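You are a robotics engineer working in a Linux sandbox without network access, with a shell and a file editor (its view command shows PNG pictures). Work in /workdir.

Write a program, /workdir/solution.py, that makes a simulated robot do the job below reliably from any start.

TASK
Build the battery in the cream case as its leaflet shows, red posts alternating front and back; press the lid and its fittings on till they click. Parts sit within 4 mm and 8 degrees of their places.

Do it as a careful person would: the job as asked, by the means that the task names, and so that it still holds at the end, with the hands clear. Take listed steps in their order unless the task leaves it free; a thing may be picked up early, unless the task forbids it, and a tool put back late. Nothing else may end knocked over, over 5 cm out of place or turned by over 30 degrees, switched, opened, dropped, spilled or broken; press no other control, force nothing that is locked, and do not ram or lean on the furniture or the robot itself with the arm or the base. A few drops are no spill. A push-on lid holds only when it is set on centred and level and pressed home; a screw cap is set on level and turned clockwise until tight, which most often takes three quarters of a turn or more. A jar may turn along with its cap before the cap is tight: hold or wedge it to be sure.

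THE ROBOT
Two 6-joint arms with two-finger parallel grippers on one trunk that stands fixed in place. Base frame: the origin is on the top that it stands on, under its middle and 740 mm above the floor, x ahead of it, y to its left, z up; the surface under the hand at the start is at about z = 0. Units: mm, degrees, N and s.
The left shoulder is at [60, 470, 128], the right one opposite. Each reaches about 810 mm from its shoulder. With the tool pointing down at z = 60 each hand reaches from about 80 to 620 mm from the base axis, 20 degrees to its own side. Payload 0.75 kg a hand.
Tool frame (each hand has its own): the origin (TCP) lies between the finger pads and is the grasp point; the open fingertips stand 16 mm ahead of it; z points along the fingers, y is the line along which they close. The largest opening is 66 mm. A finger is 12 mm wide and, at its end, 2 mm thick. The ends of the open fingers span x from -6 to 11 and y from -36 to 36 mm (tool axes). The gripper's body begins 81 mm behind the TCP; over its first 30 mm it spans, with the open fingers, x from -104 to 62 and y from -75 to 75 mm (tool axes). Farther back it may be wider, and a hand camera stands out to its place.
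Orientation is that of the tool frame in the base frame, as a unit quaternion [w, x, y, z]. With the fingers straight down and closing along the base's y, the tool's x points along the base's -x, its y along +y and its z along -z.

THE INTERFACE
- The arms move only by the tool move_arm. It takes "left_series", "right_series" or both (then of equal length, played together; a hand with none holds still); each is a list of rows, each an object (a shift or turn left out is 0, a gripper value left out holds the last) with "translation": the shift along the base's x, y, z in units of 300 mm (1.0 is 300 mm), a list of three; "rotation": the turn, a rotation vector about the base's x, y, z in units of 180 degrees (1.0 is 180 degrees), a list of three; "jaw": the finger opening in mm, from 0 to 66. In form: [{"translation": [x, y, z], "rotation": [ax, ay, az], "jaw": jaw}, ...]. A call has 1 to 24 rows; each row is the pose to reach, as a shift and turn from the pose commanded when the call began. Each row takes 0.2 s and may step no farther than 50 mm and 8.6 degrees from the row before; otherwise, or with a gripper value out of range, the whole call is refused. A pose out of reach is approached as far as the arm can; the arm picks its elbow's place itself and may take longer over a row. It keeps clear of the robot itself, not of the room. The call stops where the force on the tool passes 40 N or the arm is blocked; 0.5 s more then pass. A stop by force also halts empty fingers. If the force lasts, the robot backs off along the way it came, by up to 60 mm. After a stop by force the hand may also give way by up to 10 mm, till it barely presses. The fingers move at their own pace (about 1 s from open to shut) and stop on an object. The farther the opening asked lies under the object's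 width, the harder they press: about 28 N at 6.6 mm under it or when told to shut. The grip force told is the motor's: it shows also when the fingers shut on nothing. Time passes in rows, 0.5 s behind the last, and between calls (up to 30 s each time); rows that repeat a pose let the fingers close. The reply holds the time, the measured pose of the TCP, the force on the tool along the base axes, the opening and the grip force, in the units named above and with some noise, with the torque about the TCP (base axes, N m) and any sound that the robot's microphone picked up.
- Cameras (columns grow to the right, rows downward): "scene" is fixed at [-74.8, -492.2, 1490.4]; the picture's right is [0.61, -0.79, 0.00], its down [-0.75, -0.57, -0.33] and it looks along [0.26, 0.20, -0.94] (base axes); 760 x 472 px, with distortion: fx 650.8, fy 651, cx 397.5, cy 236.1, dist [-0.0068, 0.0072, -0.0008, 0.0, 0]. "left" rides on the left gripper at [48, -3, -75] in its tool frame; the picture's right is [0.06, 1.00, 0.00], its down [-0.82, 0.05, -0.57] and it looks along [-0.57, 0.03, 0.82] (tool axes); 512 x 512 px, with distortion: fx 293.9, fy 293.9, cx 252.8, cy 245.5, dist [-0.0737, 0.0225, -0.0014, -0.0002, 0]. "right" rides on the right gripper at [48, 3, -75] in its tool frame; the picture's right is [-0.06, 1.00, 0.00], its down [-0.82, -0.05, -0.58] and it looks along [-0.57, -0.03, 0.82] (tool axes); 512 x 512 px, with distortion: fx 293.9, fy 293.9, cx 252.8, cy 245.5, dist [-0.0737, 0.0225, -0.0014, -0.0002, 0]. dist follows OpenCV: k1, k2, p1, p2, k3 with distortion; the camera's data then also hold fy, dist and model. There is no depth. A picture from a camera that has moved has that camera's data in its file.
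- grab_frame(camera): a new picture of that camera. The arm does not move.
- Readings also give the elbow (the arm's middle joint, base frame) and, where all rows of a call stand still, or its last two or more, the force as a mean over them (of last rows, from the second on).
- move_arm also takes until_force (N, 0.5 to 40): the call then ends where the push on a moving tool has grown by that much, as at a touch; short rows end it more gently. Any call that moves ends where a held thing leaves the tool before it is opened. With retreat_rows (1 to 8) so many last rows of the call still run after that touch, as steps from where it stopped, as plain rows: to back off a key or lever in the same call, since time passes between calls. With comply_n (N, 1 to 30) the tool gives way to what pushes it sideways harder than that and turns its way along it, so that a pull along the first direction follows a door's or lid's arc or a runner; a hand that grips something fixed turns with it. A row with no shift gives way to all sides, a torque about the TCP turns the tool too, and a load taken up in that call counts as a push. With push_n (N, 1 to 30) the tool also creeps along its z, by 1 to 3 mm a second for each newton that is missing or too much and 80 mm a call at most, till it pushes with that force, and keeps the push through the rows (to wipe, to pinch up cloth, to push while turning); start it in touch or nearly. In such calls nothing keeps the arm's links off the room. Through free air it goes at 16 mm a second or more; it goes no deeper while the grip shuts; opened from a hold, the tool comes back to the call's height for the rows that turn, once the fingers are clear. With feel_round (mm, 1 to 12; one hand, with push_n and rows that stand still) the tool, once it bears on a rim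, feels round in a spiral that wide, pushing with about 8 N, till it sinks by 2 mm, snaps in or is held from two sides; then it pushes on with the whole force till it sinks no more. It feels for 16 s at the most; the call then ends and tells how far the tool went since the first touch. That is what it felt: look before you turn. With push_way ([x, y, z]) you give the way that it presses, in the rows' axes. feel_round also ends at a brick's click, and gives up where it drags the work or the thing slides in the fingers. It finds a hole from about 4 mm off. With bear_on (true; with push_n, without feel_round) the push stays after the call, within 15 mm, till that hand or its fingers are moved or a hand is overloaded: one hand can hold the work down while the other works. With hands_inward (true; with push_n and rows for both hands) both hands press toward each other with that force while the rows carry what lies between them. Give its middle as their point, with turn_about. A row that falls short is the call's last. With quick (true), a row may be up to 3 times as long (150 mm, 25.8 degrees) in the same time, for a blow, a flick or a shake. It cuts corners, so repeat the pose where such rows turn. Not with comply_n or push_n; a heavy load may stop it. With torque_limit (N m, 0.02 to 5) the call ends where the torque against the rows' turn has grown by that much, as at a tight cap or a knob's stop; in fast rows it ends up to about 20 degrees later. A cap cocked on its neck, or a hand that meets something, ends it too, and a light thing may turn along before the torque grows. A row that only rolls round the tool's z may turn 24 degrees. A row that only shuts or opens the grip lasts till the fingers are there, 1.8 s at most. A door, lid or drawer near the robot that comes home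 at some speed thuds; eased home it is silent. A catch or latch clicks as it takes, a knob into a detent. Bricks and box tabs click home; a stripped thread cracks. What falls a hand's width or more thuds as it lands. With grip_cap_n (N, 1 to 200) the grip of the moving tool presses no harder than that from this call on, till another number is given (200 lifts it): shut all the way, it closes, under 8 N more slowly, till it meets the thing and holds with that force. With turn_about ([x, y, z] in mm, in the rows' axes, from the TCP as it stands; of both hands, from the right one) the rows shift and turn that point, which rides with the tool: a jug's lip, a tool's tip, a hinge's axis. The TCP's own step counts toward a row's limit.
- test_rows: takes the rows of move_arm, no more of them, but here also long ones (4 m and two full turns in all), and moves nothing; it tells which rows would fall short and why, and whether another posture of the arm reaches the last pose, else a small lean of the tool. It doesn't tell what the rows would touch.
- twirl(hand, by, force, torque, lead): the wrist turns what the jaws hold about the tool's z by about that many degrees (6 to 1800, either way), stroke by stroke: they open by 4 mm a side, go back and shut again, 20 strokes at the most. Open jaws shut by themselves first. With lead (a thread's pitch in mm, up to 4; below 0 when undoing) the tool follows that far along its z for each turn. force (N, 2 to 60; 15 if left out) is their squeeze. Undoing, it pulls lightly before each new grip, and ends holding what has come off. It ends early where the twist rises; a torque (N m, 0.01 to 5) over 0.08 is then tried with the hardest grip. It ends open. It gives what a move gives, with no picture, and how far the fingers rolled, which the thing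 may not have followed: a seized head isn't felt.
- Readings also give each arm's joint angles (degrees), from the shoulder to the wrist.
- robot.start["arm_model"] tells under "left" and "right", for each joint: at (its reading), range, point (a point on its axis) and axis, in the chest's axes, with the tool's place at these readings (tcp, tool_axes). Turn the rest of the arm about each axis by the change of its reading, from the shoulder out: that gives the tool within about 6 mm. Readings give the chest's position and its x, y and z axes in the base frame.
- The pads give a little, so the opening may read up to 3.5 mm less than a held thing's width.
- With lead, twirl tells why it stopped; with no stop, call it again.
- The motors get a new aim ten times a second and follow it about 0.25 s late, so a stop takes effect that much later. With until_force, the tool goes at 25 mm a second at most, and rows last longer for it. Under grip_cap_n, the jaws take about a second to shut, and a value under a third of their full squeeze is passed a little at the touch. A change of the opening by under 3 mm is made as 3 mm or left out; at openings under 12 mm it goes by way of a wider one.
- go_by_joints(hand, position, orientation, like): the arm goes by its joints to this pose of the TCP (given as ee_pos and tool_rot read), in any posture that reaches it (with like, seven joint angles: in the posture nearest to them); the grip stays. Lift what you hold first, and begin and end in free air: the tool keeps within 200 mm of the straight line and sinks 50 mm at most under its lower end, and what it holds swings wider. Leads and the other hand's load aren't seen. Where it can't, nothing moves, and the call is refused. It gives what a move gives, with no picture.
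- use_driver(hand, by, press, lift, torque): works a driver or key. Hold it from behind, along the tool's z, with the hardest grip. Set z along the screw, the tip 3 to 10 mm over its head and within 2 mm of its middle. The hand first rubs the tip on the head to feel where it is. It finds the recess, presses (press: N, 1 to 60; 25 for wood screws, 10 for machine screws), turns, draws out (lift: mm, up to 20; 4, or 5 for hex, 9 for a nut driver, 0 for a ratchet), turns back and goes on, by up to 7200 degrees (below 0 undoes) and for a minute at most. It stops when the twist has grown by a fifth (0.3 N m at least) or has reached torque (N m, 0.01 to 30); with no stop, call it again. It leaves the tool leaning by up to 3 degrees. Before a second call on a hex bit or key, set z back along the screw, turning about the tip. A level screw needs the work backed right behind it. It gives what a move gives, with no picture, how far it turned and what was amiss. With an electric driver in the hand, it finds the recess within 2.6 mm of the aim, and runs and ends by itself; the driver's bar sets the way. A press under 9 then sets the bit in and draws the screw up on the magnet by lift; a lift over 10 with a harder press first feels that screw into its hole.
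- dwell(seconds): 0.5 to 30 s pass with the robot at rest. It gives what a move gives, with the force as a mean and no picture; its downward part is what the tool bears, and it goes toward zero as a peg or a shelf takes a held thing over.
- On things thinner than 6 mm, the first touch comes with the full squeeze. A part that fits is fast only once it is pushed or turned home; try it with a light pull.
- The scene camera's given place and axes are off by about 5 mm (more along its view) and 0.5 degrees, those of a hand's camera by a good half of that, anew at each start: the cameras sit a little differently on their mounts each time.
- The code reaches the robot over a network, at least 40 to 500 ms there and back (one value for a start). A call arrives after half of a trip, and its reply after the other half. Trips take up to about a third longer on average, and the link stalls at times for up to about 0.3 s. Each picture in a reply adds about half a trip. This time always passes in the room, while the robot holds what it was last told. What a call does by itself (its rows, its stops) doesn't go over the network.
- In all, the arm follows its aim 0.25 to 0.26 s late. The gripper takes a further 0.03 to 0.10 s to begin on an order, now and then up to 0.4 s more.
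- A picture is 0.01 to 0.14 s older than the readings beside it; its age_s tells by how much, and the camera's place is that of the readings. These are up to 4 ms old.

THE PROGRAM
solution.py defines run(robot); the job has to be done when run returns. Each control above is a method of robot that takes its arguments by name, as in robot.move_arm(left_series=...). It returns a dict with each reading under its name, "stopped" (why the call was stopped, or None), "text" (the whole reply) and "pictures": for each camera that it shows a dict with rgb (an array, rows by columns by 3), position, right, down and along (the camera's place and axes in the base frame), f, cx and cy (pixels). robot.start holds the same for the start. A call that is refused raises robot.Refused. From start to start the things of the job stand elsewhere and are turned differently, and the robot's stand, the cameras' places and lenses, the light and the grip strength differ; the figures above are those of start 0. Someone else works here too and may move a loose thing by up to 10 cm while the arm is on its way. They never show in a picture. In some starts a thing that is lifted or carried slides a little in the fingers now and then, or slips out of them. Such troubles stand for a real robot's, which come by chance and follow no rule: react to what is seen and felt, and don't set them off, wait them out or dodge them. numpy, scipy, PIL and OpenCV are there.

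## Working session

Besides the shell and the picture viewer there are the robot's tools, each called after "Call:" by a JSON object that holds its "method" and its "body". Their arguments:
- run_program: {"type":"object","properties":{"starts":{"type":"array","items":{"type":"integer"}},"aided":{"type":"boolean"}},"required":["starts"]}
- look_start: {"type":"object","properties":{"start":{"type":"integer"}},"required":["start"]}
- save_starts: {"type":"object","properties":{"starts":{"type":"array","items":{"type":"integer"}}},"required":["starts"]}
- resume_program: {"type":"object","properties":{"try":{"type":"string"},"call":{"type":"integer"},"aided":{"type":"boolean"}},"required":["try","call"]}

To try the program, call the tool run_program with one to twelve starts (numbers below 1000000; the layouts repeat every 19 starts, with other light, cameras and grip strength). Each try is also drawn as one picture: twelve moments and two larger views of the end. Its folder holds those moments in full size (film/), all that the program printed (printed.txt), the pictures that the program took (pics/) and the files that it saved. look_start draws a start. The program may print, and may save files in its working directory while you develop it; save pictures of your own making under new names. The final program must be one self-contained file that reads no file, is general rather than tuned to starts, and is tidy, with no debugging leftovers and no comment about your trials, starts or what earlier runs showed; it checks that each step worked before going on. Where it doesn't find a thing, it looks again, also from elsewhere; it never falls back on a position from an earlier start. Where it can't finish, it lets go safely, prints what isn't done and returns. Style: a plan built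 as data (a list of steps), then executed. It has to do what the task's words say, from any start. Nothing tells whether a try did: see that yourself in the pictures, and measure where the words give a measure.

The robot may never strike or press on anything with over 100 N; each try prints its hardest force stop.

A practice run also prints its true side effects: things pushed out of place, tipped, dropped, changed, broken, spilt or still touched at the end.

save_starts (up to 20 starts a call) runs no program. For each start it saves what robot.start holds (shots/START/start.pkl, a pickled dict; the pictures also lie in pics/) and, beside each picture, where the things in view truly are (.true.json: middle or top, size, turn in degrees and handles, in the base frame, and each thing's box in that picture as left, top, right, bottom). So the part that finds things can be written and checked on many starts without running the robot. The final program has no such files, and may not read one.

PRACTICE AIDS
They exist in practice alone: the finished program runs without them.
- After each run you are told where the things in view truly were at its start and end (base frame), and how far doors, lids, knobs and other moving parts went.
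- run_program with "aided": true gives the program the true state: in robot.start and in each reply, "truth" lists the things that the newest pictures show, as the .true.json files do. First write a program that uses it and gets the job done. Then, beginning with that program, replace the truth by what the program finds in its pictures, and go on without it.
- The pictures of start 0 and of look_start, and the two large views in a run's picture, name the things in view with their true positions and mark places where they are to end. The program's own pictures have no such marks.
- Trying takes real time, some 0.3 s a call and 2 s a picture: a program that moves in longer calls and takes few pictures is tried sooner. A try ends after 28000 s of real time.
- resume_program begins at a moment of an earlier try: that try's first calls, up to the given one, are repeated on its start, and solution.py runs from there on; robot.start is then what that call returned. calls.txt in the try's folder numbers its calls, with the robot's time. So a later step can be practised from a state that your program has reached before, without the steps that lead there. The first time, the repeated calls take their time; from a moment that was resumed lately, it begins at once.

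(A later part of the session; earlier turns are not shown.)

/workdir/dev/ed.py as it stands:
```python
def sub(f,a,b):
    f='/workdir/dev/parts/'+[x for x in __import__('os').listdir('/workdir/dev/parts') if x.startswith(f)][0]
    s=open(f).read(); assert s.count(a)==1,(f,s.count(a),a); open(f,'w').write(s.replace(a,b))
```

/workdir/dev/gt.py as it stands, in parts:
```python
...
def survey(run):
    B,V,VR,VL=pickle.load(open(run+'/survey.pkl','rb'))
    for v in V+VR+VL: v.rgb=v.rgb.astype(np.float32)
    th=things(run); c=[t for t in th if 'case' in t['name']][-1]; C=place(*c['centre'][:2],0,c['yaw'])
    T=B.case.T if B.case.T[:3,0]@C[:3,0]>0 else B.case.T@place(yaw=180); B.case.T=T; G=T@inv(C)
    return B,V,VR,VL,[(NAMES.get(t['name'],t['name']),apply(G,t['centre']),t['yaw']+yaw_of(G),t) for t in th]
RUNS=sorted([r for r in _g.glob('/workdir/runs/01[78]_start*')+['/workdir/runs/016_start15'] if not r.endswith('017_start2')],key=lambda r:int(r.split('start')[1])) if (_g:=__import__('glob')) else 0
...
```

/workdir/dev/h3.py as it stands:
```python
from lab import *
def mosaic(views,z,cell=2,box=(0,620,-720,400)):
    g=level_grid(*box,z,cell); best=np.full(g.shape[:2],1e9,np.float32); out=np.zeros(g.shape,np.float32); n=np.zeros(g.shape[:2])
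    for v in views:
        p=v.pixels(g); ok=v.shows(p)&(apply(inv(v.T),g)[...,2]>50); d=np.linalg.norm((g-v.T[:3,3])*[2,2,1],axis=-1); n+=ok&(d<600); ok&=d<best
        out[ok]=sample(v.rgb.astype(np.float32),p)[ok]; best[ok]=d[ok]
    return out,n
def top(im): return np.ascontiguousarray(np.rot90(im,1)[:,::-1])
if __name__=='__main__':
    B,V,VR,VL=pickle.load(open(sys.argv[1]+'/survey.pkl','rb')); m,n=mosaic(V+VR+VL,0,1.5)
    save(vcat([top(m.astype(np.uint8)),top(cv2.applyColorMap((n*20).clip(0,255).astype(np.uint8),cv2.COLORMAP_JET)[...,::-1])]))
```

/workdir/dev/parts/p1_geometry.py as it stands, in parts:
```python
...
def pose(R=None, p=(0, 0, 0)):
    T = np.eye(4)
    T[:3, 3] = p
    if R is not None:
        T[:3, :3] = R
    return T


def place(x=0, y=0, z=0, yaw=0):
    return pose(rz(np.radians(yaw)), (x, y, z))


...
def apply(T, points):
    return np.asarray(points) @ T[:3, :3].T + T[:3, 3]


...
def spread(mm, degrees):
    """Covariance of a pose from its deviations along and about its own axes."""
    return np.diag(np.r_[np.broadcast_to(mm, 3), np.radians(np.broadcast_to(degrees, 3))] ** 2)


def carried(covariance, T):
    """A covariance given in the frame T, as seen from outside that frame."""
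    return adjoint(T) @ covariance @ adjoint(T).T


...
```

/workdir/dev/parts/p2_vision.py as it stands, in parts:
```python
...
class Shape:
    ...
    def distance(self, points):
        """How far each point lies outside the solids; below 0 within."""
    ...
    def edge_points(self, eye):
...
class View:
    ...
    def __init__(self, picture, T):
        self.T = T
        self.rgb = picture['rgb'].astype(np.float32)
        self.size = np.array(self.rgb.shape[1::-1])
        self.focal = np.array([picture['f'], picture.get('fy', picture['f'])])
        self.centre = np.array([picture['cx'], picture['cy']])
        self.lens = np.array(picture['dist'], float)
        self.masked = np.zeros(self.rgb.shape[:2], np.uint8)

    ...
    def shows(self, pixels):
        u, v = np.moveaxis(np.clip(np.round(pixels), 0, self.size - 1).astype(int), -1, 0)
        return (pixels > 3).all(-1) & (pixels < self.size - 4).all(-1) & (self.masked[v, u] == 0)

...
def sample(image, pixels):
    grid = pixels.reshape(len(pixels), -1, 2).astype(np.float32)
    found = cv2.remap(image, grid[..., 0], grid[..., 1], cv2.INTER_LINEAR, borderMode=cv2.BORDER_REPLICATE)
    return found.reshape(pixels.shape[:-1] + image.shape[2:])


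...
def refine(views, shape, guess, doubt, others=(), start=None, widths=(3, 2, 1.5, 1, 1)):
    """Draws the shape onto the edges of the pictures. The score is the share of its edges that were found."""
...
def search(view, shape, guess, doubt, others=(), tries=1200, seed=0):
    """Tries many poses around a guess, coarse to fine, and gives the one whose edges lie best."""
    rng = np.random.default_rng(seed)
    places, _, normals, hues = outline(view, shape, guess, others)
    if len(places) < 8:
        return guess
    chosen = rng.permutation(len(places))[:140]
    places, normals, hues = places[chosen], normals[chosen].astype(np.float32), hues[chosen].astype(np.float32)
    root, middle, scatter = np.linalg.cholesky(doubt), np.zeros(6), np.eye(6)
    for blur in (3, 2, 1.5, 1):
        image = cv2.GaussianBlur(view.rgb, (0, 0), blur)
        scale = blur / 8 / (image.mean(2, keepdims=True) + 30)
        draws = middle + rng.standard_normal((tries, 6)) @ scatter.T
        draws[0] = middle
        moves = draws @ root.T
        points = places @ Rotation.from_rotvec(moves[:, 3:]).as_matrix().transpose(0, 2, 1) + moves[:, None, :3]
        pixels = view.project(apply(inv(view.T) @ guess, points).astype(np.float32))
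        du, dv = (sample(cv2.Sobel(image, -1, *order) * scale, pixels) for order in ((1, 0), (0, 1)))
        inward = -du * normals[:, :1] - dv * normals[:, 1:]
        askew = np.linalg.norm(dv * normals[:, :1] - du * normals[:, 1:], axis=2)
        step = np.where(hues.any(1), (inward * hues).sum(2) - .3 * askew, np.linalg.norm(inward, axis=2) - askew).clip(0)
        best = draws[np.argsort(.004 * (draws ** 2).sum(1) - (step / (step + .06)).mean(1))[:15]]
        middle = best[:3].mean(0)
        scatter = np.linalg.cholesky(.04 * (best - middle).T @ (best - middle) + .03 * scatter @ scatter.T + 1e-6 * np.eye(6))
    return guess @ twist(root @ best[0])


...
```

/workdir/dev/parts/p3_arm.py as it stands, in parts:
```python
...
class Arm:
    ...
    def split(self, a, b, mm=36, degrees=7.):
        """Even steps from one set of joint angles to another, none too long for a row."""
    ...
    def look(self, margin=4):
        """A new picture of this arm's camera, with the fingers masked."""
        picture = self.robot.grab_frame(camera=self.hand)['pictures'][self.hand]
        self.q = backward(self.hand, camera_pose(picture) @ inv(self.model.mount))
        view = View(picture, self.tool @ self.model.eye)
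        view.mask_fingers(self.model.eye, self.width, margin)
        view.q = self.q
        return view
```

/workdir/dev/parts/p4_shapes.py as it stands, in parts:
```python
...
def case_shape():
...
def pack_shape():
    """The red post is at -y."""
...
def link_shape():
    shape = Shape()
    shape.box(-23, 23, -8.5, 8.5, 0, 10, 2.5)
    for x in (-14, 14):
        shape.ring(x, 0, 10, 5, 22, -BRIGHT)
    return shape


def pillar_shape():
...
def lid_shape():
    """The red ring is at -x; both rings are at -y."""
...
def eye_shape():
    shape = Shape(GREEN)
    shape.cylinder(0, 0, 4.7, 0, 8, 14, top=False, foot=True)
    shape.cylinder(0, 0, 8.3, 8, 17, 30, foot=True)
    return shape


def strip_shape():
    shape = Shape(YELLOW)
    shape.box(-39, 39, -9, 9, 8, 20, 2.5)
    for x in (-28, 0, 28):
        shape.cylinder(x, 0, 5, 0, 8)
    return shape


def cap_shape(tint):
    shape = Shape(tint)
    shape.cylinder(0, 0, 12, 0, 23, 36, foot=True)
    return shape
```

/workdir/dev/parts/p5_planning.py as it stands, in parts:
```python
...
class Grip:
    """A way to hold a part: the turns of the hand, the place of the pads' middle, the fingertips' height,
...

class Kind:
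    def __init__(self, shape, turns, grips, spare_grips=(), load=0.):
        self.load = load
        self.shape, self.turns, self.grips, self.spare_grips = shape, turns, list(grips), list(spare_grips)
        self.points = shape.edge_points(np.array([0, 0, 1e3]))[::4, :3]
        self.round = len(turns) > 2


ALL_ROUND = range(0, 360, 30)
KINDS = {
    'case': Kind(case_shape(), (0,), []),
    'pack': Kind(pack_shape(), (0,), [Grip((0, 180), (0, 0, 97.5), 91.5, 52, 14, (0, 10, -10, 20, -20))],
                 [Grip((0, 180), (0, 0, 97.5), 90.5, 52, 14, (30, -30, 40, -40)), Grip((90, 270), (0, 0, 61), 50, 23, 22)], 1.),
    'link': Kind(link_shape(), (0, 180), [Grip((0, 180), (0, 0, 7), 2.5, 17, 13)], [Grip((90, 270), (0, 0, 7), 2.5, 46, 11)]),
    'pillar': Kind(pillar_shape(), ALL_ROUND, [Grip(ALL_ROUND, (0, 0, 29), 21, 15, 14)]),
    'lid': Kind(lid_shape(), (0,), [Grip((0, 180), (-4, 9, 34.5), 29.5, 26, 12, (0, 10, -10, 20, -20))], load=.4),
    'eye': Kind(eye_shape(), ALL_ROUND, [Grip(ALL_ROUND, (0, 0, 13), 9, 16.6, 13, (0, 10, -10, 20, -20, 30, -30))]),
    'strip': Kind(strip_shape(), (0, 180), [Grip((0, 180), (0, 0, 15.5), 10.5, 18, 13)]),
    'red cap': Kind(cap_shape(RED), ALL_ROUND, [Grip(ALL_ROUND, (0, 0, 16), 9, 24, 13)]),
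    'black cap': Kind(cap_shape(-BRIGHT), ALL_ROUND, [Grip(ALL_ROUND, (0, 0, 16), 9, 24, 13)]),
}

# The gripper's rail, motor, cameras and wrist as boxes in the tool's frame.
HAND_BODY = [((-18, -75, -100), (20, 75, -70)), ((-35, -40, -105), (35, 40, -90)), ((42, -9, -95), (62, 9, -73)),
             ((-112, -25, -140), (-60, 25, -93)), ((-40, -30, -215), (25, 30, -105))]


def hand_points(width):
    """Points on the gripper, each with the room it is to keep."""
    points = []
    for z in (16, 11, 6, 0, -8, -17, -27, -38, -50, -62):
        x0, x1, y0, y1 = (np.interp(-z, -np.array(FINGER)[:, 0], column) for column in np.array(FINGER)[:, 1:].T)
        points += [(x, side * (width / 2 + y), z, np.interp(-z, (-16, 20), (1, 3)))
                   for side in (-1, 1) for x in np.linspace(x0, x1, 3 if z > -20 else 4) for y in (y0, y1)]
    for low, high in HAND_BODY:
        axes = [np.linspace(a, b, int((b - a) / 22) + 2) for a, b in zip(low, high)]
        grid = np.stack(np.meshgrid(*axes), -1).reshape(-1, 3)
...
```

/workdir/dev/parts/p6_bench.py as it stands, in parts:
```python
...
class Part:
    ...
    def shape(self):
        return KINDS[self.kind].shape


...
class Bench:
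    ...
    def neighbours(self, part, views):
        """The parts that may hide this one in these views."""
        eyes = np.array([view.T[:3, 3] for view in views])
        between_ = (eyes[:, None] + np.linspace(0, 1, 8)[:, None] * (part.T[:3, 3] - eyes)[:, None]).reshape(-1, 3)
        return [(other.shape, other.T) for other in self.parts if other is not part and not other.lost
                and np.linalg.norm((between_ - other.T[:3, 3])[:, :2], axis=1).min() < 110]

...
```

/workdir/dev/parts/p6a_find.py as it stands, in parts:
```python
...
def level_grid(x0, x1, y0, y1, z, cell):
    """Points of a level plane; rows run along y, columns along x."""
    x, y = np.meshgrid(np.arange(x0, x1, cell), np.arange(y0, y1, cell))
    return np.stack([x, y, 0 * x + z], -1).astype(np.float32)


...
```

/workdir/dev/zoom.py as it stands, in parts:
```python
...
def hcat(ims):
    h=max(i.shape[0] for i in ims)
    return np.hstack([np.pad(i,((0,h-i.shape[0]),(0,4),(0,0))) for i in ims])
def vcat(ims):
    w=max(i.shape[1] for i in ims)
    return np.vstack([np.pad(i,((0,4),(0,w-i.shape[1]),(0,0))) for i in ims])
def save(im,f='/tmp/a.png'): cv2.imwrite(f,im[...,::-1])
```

```bash
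cd /workdir/dev && python - <<'E'
from ed import sub
sub('p2',"self.rgb = picture['rgb'].astype(np.float32)","self.rgb = picture['rgb']")
sub('p2',"    return found.reshape(pixels.shape[:-1] + image.shape[2:])","    return found.reshape(pixels.shape[:-1] + image.shape[2:]).astype(np.float32)")
sub('p2',"image = cv2.GaussianBlur(view.rgb, (0, 0), blur)","image = cv2.GaussianBlur(view.rgb.astype(np.float32), (0, 0), blur)")
sub('p3',"        view.q = self.q\n","        view.q, view.hand = self.q, self.hand\n")
sub('p2',"        self.T = T\n        self.rgb","        self.T, self.q, self.hand, self.labels = T, None, None, None\n        self.rgb")
s=open('parts/p5_planning.py').read(); i=s.index('class Kind:'); j=s.index("# The gripper's rail")
open('parts/p5_planning.py','w').write(s[:i]+'''class Kind:
    """A sort of part: its shape and colours, the turns that leave it alike, how it is held, a red mark that
    tells its ends apart, and the poses other than standing in which it may come to rest."""

    def __init__(self, shape, colours, turns, grips, spare_grips=(), load=0., mark=None, falls=()):
        self.shape, self.colours, self.turns, self.mark, self.load = shape, colours, turns, mark, load
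        self.grips, self.spare_grips, self.falls = list(grips), list(spare_grips), list(falls)
        self.points = shape.edge_points(np.array([0, 0, 1e3]))[::4, :3]
        self.middle = np.array([0, 0, self.points[:, 2].max() / 2])
        self.round = len(turns) > 2


def lying(axis, degrees, height, middle):
    """A part turned over, with a point of its upright axis at a height above the table."""
    R = axis(np.radians(degrees))
    return pose(R, (0, 0, height) - R @ (0, 0, middle))


ALL_ROUND = range(0, 360, 30)
METAL = ('lead', 'dark')
KINDS = {
    'case': Kind(case_shape(), ('cream',), (0,), []),
    'lid': Kind(lid_shape(), ('blue', 'dark', 'red'), (0,), [Grip((0, 180), (-4, 9, 34.5), 29.5, 26, 12, (0, 10, -10, 20, -20))],
                load=.4, mark=(-70, -POST_Y - 11.5, 27)),
    'pack': Kind(pack_shape(), METAL + ('red',), (0,), [Grip((0, 180), (0, 0, 97.5), 91.5, 52, 14, (0, 10, -10, 20, -20))],
                 [Grip((0, 180), (0, 0, 97.5), 90.5, 52, 14, (30, -30, 40, -40)), Grip((90, 270), (0, 0, 61), 50, 23, 22)],
                 load=1., mark=(0, -POST_Y, 81), falls=[lying(ry, way * 90, 15, 52) for way in (-1, 1)]),
    'strip': Kind(strip_shape(), ('yellow',), (0, 180), [Grip((0, 180), (0, 0, 15.5), 10.5, 18, 13)]),
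    'eye': Kind(eye_shape(), ('green',), ALL_ROUND, [Grip(ALL_ROUND, (0, 0, 13), 9, 16.6, 13, (0, 10, -10, 20, -20, 30, -30))]),
    'red cap': Kind(cap_shape(RED), ('red',), ALL_ROUND, [Grip(ALL_ROUND, (0, 0, 16), 9, 24, 13)]),
    'black cap': Kind(cap_shape(-BRIGHT), METAL, ALL_ROUND, [Grip(ALL_ROUND, (0, 0, 16), 9, 24, 13)]),
    'link': Kind(link_shape(), METAL, (0, 180), [Grip((0, 180), (0, 0, 7), 2.5, 17, 13)], [Grip((90, 270), (0, 0, 7), 2.5, 46, 11)]),
    'pillar': Kind(pillar_shape(), METAL, ALL_ROUND, [Grip(ALL_ROUND, (0, 0, 29), 21, 15, 14)]),
}

'''+s[j:])
E
cat >> parts/p6a_find.py <<'E'


# Each colour as its lead in green and in blue over the mat's, in logarithms of the camera's values.
SHADES = {'mat': [(0, 0)], 'wood': [(-.05, -.5), (-.03, -.25)], 'cream': [(-.04, -.045)], 'lead': [(-.065, .055)], 'dark': [],
          'red': [(-.46, -.72), (-.3, -.42)], 'yellow': [(.3, -.85), (.17, -.55)], 'blue': [(-.11, .62), (-.1, .42)],
          'green': [(.3, .13), (.19, .08)]}
COLOURS = list(SHADES)


def chroma(view):
    logs = np.log(cv2.GaussianBlur(view.rgb.astype(np.float32), (0, 0), 1.) + 4)
    return logs @ np.float32([GREEN, BLUE, BRIGHT * .577]).T


def mat_colour(views):
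    """The commonest colour of the bench, in the pictures of one camera."""
    grid, found = level_grid(100, 500, -560, 400, 0, 8).reshape(-1, 3), []
    for view in views:
        pixels = view.pixels(grid)
        found.append(sample(chroma(view), pixels)[view.shows(pixels), :2])
    counts, green, blue = np.histogram2d(*np.vstack(found).T, bins=120, range=((-.3, .3), (-.3, .3)))
    i, j = np.unravel_index(cv2.GaussianBlur(counts, (0, 0), 2).argmax(), counts.shape)
    return np.array([green[i], blue[j]]) + .0025


def colour_labels(view, mat):
    """The index in COLOURS of each pixel; one more than the last where the fingers are."""
    values = chroma(view) - np.float32([*mat, 0])
    shades = [(index, shade) for index, name in enumerate(COLOURS) for shade in SHADES[name]]
    nearest = np.argmin([(values[..., 0] - g) ** 2 + (values[..., 1] - b) ** 2 for _, (g, b) in shades], 0)
    labels = np.uint8([index for index, _ in shades])[nearest]
    light = values[..., 2]
    usual = np.percentile(light[view.masked == 0], 65)
    labels[(light < usual - 1.25) & np.isin(labels, [COLOURS.index(name) for name in ('mat', 'cream', 'lead')])] = COLOURS.index('dark')
    labels[view.masked > 0] = len(COLOURS)
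    return labels


class Chart:
    """For each cell of the space over the bench, how many pictures show which colour along a ray through it.
    A cell within a part shows that part's colour from everywhere; one through which the mat is seen is empty."""

    CELL, LAYER = 2., 6.

    def __init__(self, views, mats, x0=-40, x1=640, y0=-760, y1=420):
        self.views, self.origin = views, np.array([x0, y0, self.LAYER / 2])
        blocks = level_grid(x0 + 1.5 * self.CELL, x1, y0 + 1.5 * self.CELL, y1, 0, 4 * self.CELL)
        self.votes = np.zeros((19, 4 * blocks.shape[0], 4 * blocks.shape[1], len(COLOURS)), np.uint8)
        one_hot = np.eye(len(COLOURS) + 1, len(COLOURS), dtype=np.uint8)
        for view in views:
            if view.labels is None:
                view.labels = colour_labels(view, mats[view.hand])
            near = np.linalg.norm(blocks - view.T[:3, 3], axis=2) < 540
            left, top, wide, high = cv2.boundingRect(near.astype(np.uint8))
            window = blocks[top:top + high, left:left + wide]
            for layer, votes in enumerate(self.votes if wide else ()):
                pixels = view.pixels(window + (0, 0, (layer + .5) * self.LAYER)).clip(-500, 1000).astype(np.float32)
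                seen = cv2.remap(view.labels, cv2.resize(pixels, None, fx=4, fy=4), None, cv2.INTER_NEAREST, borderValue=len(COLOURS))
                votes[4 * top:4 * (top + high), 4 * left:4 * (left + wide)] += one_hot.take(seen, 0)

    def count(self, colours, layers=slice(None)):
        return sum(self.votes[layers, ..., COLOURS.index(name)] for name in colours)

    def share(self, colours):
        """How surely each cell is filled with one of these colours, from 0 to 1."""
        pro, ground = self.count(colours).astype(np.float32), self.count(('mat', 'wood'))
        return pro / (.7 * pro + 1.2 * ground + .3 * self.count(COLOURS) + .4)

    def cells(self, points):
        index = np.round((points - self.origin) / (self.CELL, self.CELL, self.LAYER)).astype(int)
        return tuple(index[..., 2 - axis].clip(0, size - 1) for axis, size in enumerate(self.votes.shape[:3]))

    def candidates(self, kind, rest, count):
        """The poses, best first, in which a part resting so would fill cells of its colours, with others around."""
        rng, span = np.random.default_rng(0), np.abs(apply(rest, kind.points)).max(0) + 14
        points = rng.uniform(-1, 1, (6000, 3)) * span
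        points[:, 2] = (abs(points[:, 2]) // self.LAYER + .5) * self.LAYER
        depth = kind.shape.distance(apply(inv(rest), points))
        inside, around = points[(depth < -1) & (depth > -9)][:50], points[(depth > 4) & (depth < 11) & (points[:, 2] < 112)][:70]
        share, red = self.share(kind.colours), None if kind.mark is None else self.share(('red',))
        middle = apply(rest, kind.middle) * (0, 0, 1)
        stride = 1 if span.max() < 60 else 2
        rows, columns = np.nonzero(share[self.cells(middle)[0], ::stride, ::stride] > .45)
        seeds = np.c_[columns, rows, 0 * rows] * stride * self.CELL + self.origin * (1, 1, 0)
        period = 1 if kind.round and rest[2, 2] ** 2 > .9 else 360 // len(kind.turns) if rest[2, 2] > .9 else 360
        yaws, scores = np.arange(0, period, 4 if span.max() > 100 > span[2] else 9), []
        for yaw in yaws:
            R = rz(np.radians(yaw))
            score = share[self.cells(seeds[:, None] + inside @ R.T)].mean(1) - share[self.cells(seeds[:, None] + around @ R.T)].mean(1)
            if red is not None:
                marks = apply(rest, kind.mark + np.array([(-5, 0, 0), (0, 0, 0), (5, 0, 0)])) @ R.T
                score += .4 * (red[self.cells(seeds[:, None] + marks)].mean(1) - .5)
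            scores.append(score)
        best, found = np.max(scores, 0), []
        while len(found) < count and len(best) and best.max() > .12:
            i = best.argmax()
            found.append((best[i], place(*seeds[i], yaws[np.argmax(np.array(scores)[:, i])]) @ rest))
            best = np.where(np.linalg.norm(seeds - seeds[i], axis=1) < .55 * span[:2].min(), -1, best)
        return found
E
sed -i 's/    for v in V+VR+VL: v.rgb=v.rgb.astype(np.float32)/    for v in V+VR+VL: v.labels=None; v.hand="left" if any(v is w for w in VL) else "right"/' gt.py
cat > h6.py <<'E'
from gt import *
from h3 import top
r=[r for r in RUNS if r.endswith('start'+sys.argv[1])][0]
B,V,VR,VL,G=survey(r); t=time.time(); mats={'right':mat_colour(VR),'left':mat_colour(VL)}; C=Chart(V+VR+VL,mats); print(mats,time.time()-t)
pal=np.array([[120,160,120],[150,100,50],[255,255,220],[130,130,200],[0,0,0],[255,0,0],[255,255,0],[0,0,255],[0,255,0],[255,0,255]],np.uint8)
sh=C.share(METAL+('red',))
save(vcat([hcat([pal[v.labels][::2,::2] for v in (VR[1],VR[7],VR[13],VL[15],VL[20])]),hcat([top(pal[C.votes[1].argmax(-1)]),top((sh[[1,5,10]].transpose(1,2,0)*255).astype(np.uint8))])]))
for k,K in KINDS.items():
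  for rest in [np.eye(4)]+K.falls:
    if k=='case': continue
    t=time.time(); c=C.candidates(K,rest,9 if k in('pack','link') and rest[2,2]>.9 else 4)
    print(k,round(time.time()-t,1),' '.join('%.2f(%.0f)'%(s,min([np.linalg.norm((apply(T,K.middle)-g[1])[:2]) for g in G if g[0]==k]+[999])) for s,T in c))
E
python h6.py 11
```

```text
{'right': array([ 0.06, -0.02]), 'left': array([ 0.06, -0.02])} 2.6543753147125244
lid 2.4 0.63(14) 0.58(21) 0.44(140) 0.40(62)
pack 2.8 0.63(4) 0.62(3) 0.53(0) 0.50(2) 0.50(25) 0.45(3) 0.45(34) 0.44(15) 0.43(30)
pack 2.5 0.62(11) 0.48(264) 0.43(32) 0.42(290)
pack 2.5 0.79(2) 0.52(278) 0.45(288) 0.44(32)
strip 0.4 0.70(0) 0.69(2) 0.52(14) 0.51(13)
eye 0.1 0.87(2) 0.41(139) 0.22(152) 0.20(137)
red cap 0.1 0.78(999) 0.69(999) 0.52(999) 0.42(999)
black cap 0.4 0.80(999) 0.76(999) 0.60(999) 0.59(999)
link 4.5 0.80(2) 0.74(4) 0.74(2) 0.74(3) 0.73(4) 0.59(14) 0.55(11) 0.54(17) 0.53(14)
pillar 0.3 0.75(193) 0.74(601) 0.68(1) 0.66(2)
```

View /tmp/a.png

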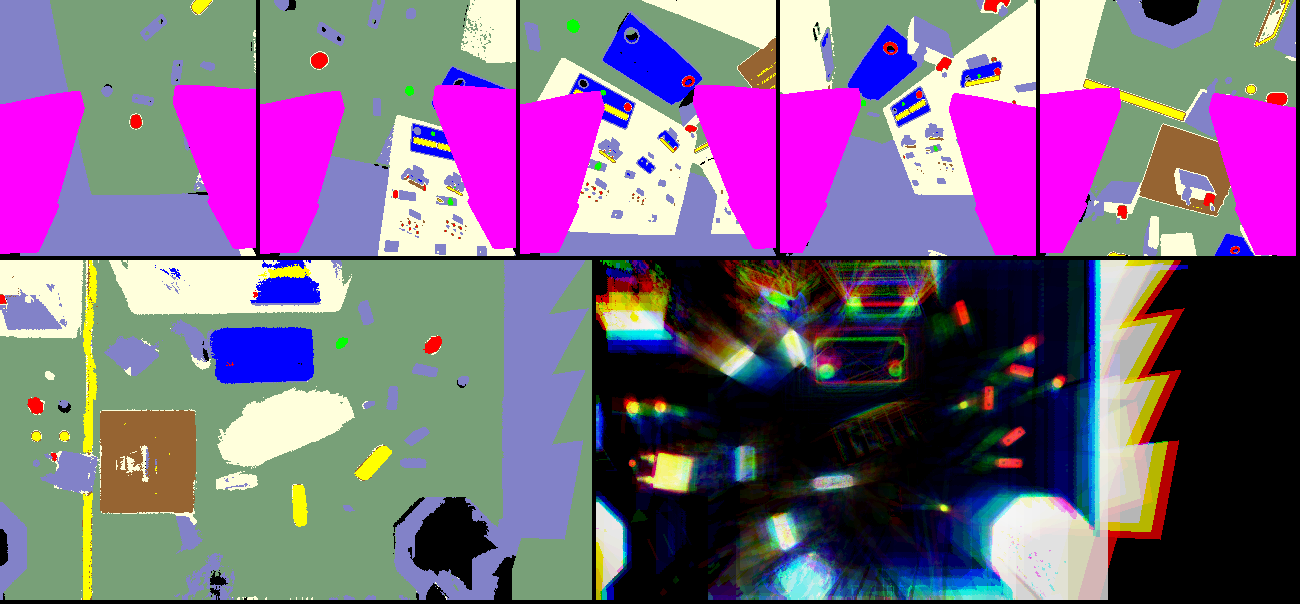

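```bash
cd /workdir/dev && python - <<'E'
from ed import sub
sub('p5',"Kind(pack_shape(), METAL + ('red',)","Kind(pack_shape(), METAL + ('red', 'cream')")
sub('p6a',"""        rows, columns = np.nonzero(share[self.cells(middle)[0], ::stride, ::stride] > .45)
""","""        level = share[self.cells(middle)[0]]
        rows, columns = np.nonzero(((level > .45) & (cv2.blur(level, (int(span[:2].max() * 1.2),) * 2) < level - .12))[::stride, ::stride])
""")
sub('p6a',"""            scores.append(score)
        best, found = np.max(scores, 0), []
""","""            scores.append(score)
        best, turns, found = np.max(scores, 0), yaws[np.argmax(scores, 0)], []
""")
sub('p6a',"yaws[np.argmax(np.array(scores)[:, i])]","turns[i]")
E
cat >> parts/p6a_find.py <<'E'

    def best_views(self, kind, T, count=6):
        """The nearest pictures that hold most of a part."""
        points = apply(T, kind.points[::3])
        ranks = [np.linalg.norm(view.T[:3, 3] - points.mean(0)) / (view.shows(view.pixels(points)).mean() + .01) ** 2 for view in self.views]
        return [self.views[i] for i in np.argsort(ranks)[:count][::-1] if ranks[i] < 1500]
E
cat > h7.py <<'E'
from gt import *
for r in RUNS:
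  if len(sys.argv)>1 and r.split('start')[1] not in sys.argv[1:]: continue
  B,V,VR,VL,G=survey(r); t=time.time(); mats={'right':mat_colour(VR),'left':mat_colour(VL)}; C=Chart(V+VR+VL,mats); print('==',r[-7:])
  for k,K in KINDS.items():
    if k=='case': continue
    n={'pack':6,'link':5,'pillar':2,'strip':2}.get(k,1); res=[]
    for rest in [np.eye(4)]+(K.falls if r[-2:] in('11','15') else []):
      for s,T in C.candidates(K,rest,2*n+3 if rest[2,2]>.9 else 1):
        p=Part(k,T); views=C.best_views(K,T)
        if not views: continue
        big=k=='pack'; d=carried(spread((4,4,5 if big else 1),(5 if big else 1,5 if big else 1,.01 if K.round else 6)),pose(rest[:3,:3].T,K.middle))
        f=refine(views,K.shape,T,d,B.neighbours(p,views),widths=(6,4,3,2,1.5,1,1))
        c=apply(f.T,K.middle); e=min([np.linalg.norm((c-g[1])[:2]) for g in G if g[0]==k]+[999])
        res.append((s+f.score,s,f.score,e,c,f.T))
    res.sort(key=lambda a:-a[0]); keep=[]
    for a in res:
        if all(np.linalg.norm(a[4]-b[4])>15 for b in keep): keep.append(a)
    for a in keep[:n]: B.parts.append(Part(k,a[5]))
    print(' ',k,' '.join(('%.2f+%.2f(%.0f)'%a[1:4] if a[3]<5 else '%.2f+%.2f@%.0f,%.0f'%(a[1],a[2],*a[4][:2])) for a in keep[:n+2]))
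  print('  t',round(time.time()-t))
E
python h7.py 11 15 3 16
```

```text
== _start3
  lid 0.58+0.21@439,-122 0.44+0.16@477,-116 0.42+0.13@512,-261
  pack 0.67+0.64(1) 0.57+0.68(1) 0.48+0.70(1) 0.55+0.60(2) 0.51+0.64(2) 0.49+0.39(3) 0.49+0.26@188,13 0.41+0.33@590,118
  strip 0.71+0.66(1) 0.61+0.67@357,-175 0.45+0.39@441,-406 0.44+0.38@486,-430
  eye 0.85+0.62@215,-401 0.35+0.19@523,-246 0.26+0.10@524,-273
  red cap 0.75+0.59@127,-158 0.70+0.55@350,345 0.43+0.10@558,419
  black cap 0.71+0.76@256,-302 0.74+0.54@350,288 0.70+0.32@359,-511
  link 0.74+0.82(2) 0.74+0.80(1) 0.73+0.80(0) 0.60+0.78(0) 0.55+0.75(2) 0.49+0.18@0,-557 0.52+0.15@352,299
  pillar 0.80+0.66(2) 0.80+0.64(1) 0.61+0.31@256,-297 0.72+0.18@351,286
  t 16
== start11
  lid 0.63+0.15@456,-108 0.58+0.11@424,-117 0.44+0.10@568,-169
  pack 0.78+0.64(1) 0.69+0.67(0) 0.63+0.66(1) 0.54+0.69(1) 0.48+0.66(1) 0.49+0.35(3) 0.48+0.21@201,-93 0.38+0.29@113,74
  strip 0.69+0.72(1) 0.70+0.63(0) 0.43+0.45@216,-305
  eye 0.87+0.57(0) 0.41+0.14@559,-157 0.20+0.05@573,-164
  red cap 0.69+0.72@346,351 0.78+0.60@469,-444 0.52+0.09@551,418
  black cap 0.80+0.69@395,-502 0.76+0.53@346,295 0.60+0.29@237,-394
  link 0.80+0.73(2) 0.74+0.76(1) 0.73+0.76(1) 0.74+0.72(1) 0.74+0.56(1) 0.51+0.21@396,-508 0.51+0.08@93,-695
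  pillar 0.68+0.69(1) 0.66+0.63(1) 0.75+0.29@393,-497 0.74+0.28@342,292
  t 22
== start15
  lid 0.58+0.81(2) 0.42+0.20@432,-268 0.46+0.13@485,-312
  pack 0.65+0.78(1) 0.55+0.73(1) 0.44+0.58(2) 0.44+0.53(1) 0.51+0.40@104,-18 0.48+0.43(2) 0.39+0.43@453,-82 0.43+0.38(2)
  strip 0.63+0.68(4) 0.69+0.63@380,-213 0.50+0.43@375,-229 0.43+0.36@387,-187
  eye 0.78+0.60@339,-386 0.45+0.20@557,-327
  red cap 0.71+0.65@286,-453 0.64+0.69@344,248 0.45+0.15@286,211
  black cap 0.76+0.78@193,-143 0.51+0.56@354,217 0.55+0.29@221,-406
  link 0.78+0.76(1) 0.70+0.78(3) 0.71+0.77(2) 0.69+0.77(4) 0.72+0.72(1) 0.53+0.28@56,-703 0.56+0.22@77,-710
  pillar 0.68+0.73(2) 0.51+0.74(0) 0.66+0.27@190,-143 0.55+0.31@230,250
  t 21
== start16
  lid 0.62+0.15@404,-229 0.49+0.19@431,-212 0.46+0.21@373,-218
  pack 0.54+0.70(1) 0.66+0.57(2) 0.62+0.60(1) 0.52+0.70(1) 0.66+0.53(1) 0.47+0.67(1) 0.50+0.41@200,215 0.43+0.35@221,164
  strip 0.70+0.71(1) 0.67+0.54(1) 0.42+0.35@344,-355
  eye 0.87+0.59@307,-563 0.41+0.16@511,-296 0.20+0.06@525,-325
  red cap 0.72+0.70@301,298 0.78+0.62@347,-505 0.41+0.17@510,-232
  black cap 0.80+0.74@381,-429 0.74+0.52@300,241 0.54+0.25@279,-312
  link 0.78+0.77(1) 0.73+0.77(1) 0.76+0.74(1) 0.69+0.78(1) 0.60+0.76(1) 0.53+0.19@301,246 0.50+0.21@77,-700
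  pillar 0.76+0.72(1) 0.74+0.65(1) 0.67+0.30@377,-426 0.71+0.26@303,238
  t 16
```

```bash
cd /workdir; ls dev dev/parts; wc -l dev/parts/*.py
```

```text
dev:
__pycache__
arm.py
dims.py
ed.py
exp1.py
f1.py
f2.py
f3.py
f4.py
f5.py
f6.py
g1.py
g2.pkl
g2.py
g3.py
g4.py
g5.pkl
g5.py
g6.py
g7.py
g8.py
g9.py
geo.py
gt.py
h1.py
h2.py
h3.py
h4.py
h5.py
h6.py
h7.py
kin.py
lab.py
mont.py
parts
rec.py
t1.py
t2.py
util.py
vis.py
zoom.py

dev/parts:
p1_geometry.py
p2_vision.py
p3_arm.py
p4_shapes.py
p5_planning.py
p6_bench.py
p6a_find.py
p7_hands.py
p8_scout.py
p9_job.py
  200 dev/parts/p1_geometry.py
  274 dev/parts/p2_vision.py
  197 dev/parts/p3_arm.py
   94 dev/parts/p4_shapes.py
  114 dev/parts/p5_planning.py
   74 dev/parts/p6_bench.py
  168 dev/parts/p6a_find.py
  189 dev/parts/p7_hands.py
   86 dev/parts/p8_scout.py
   74 dev/parts/p9_job.py
 1470 total
```

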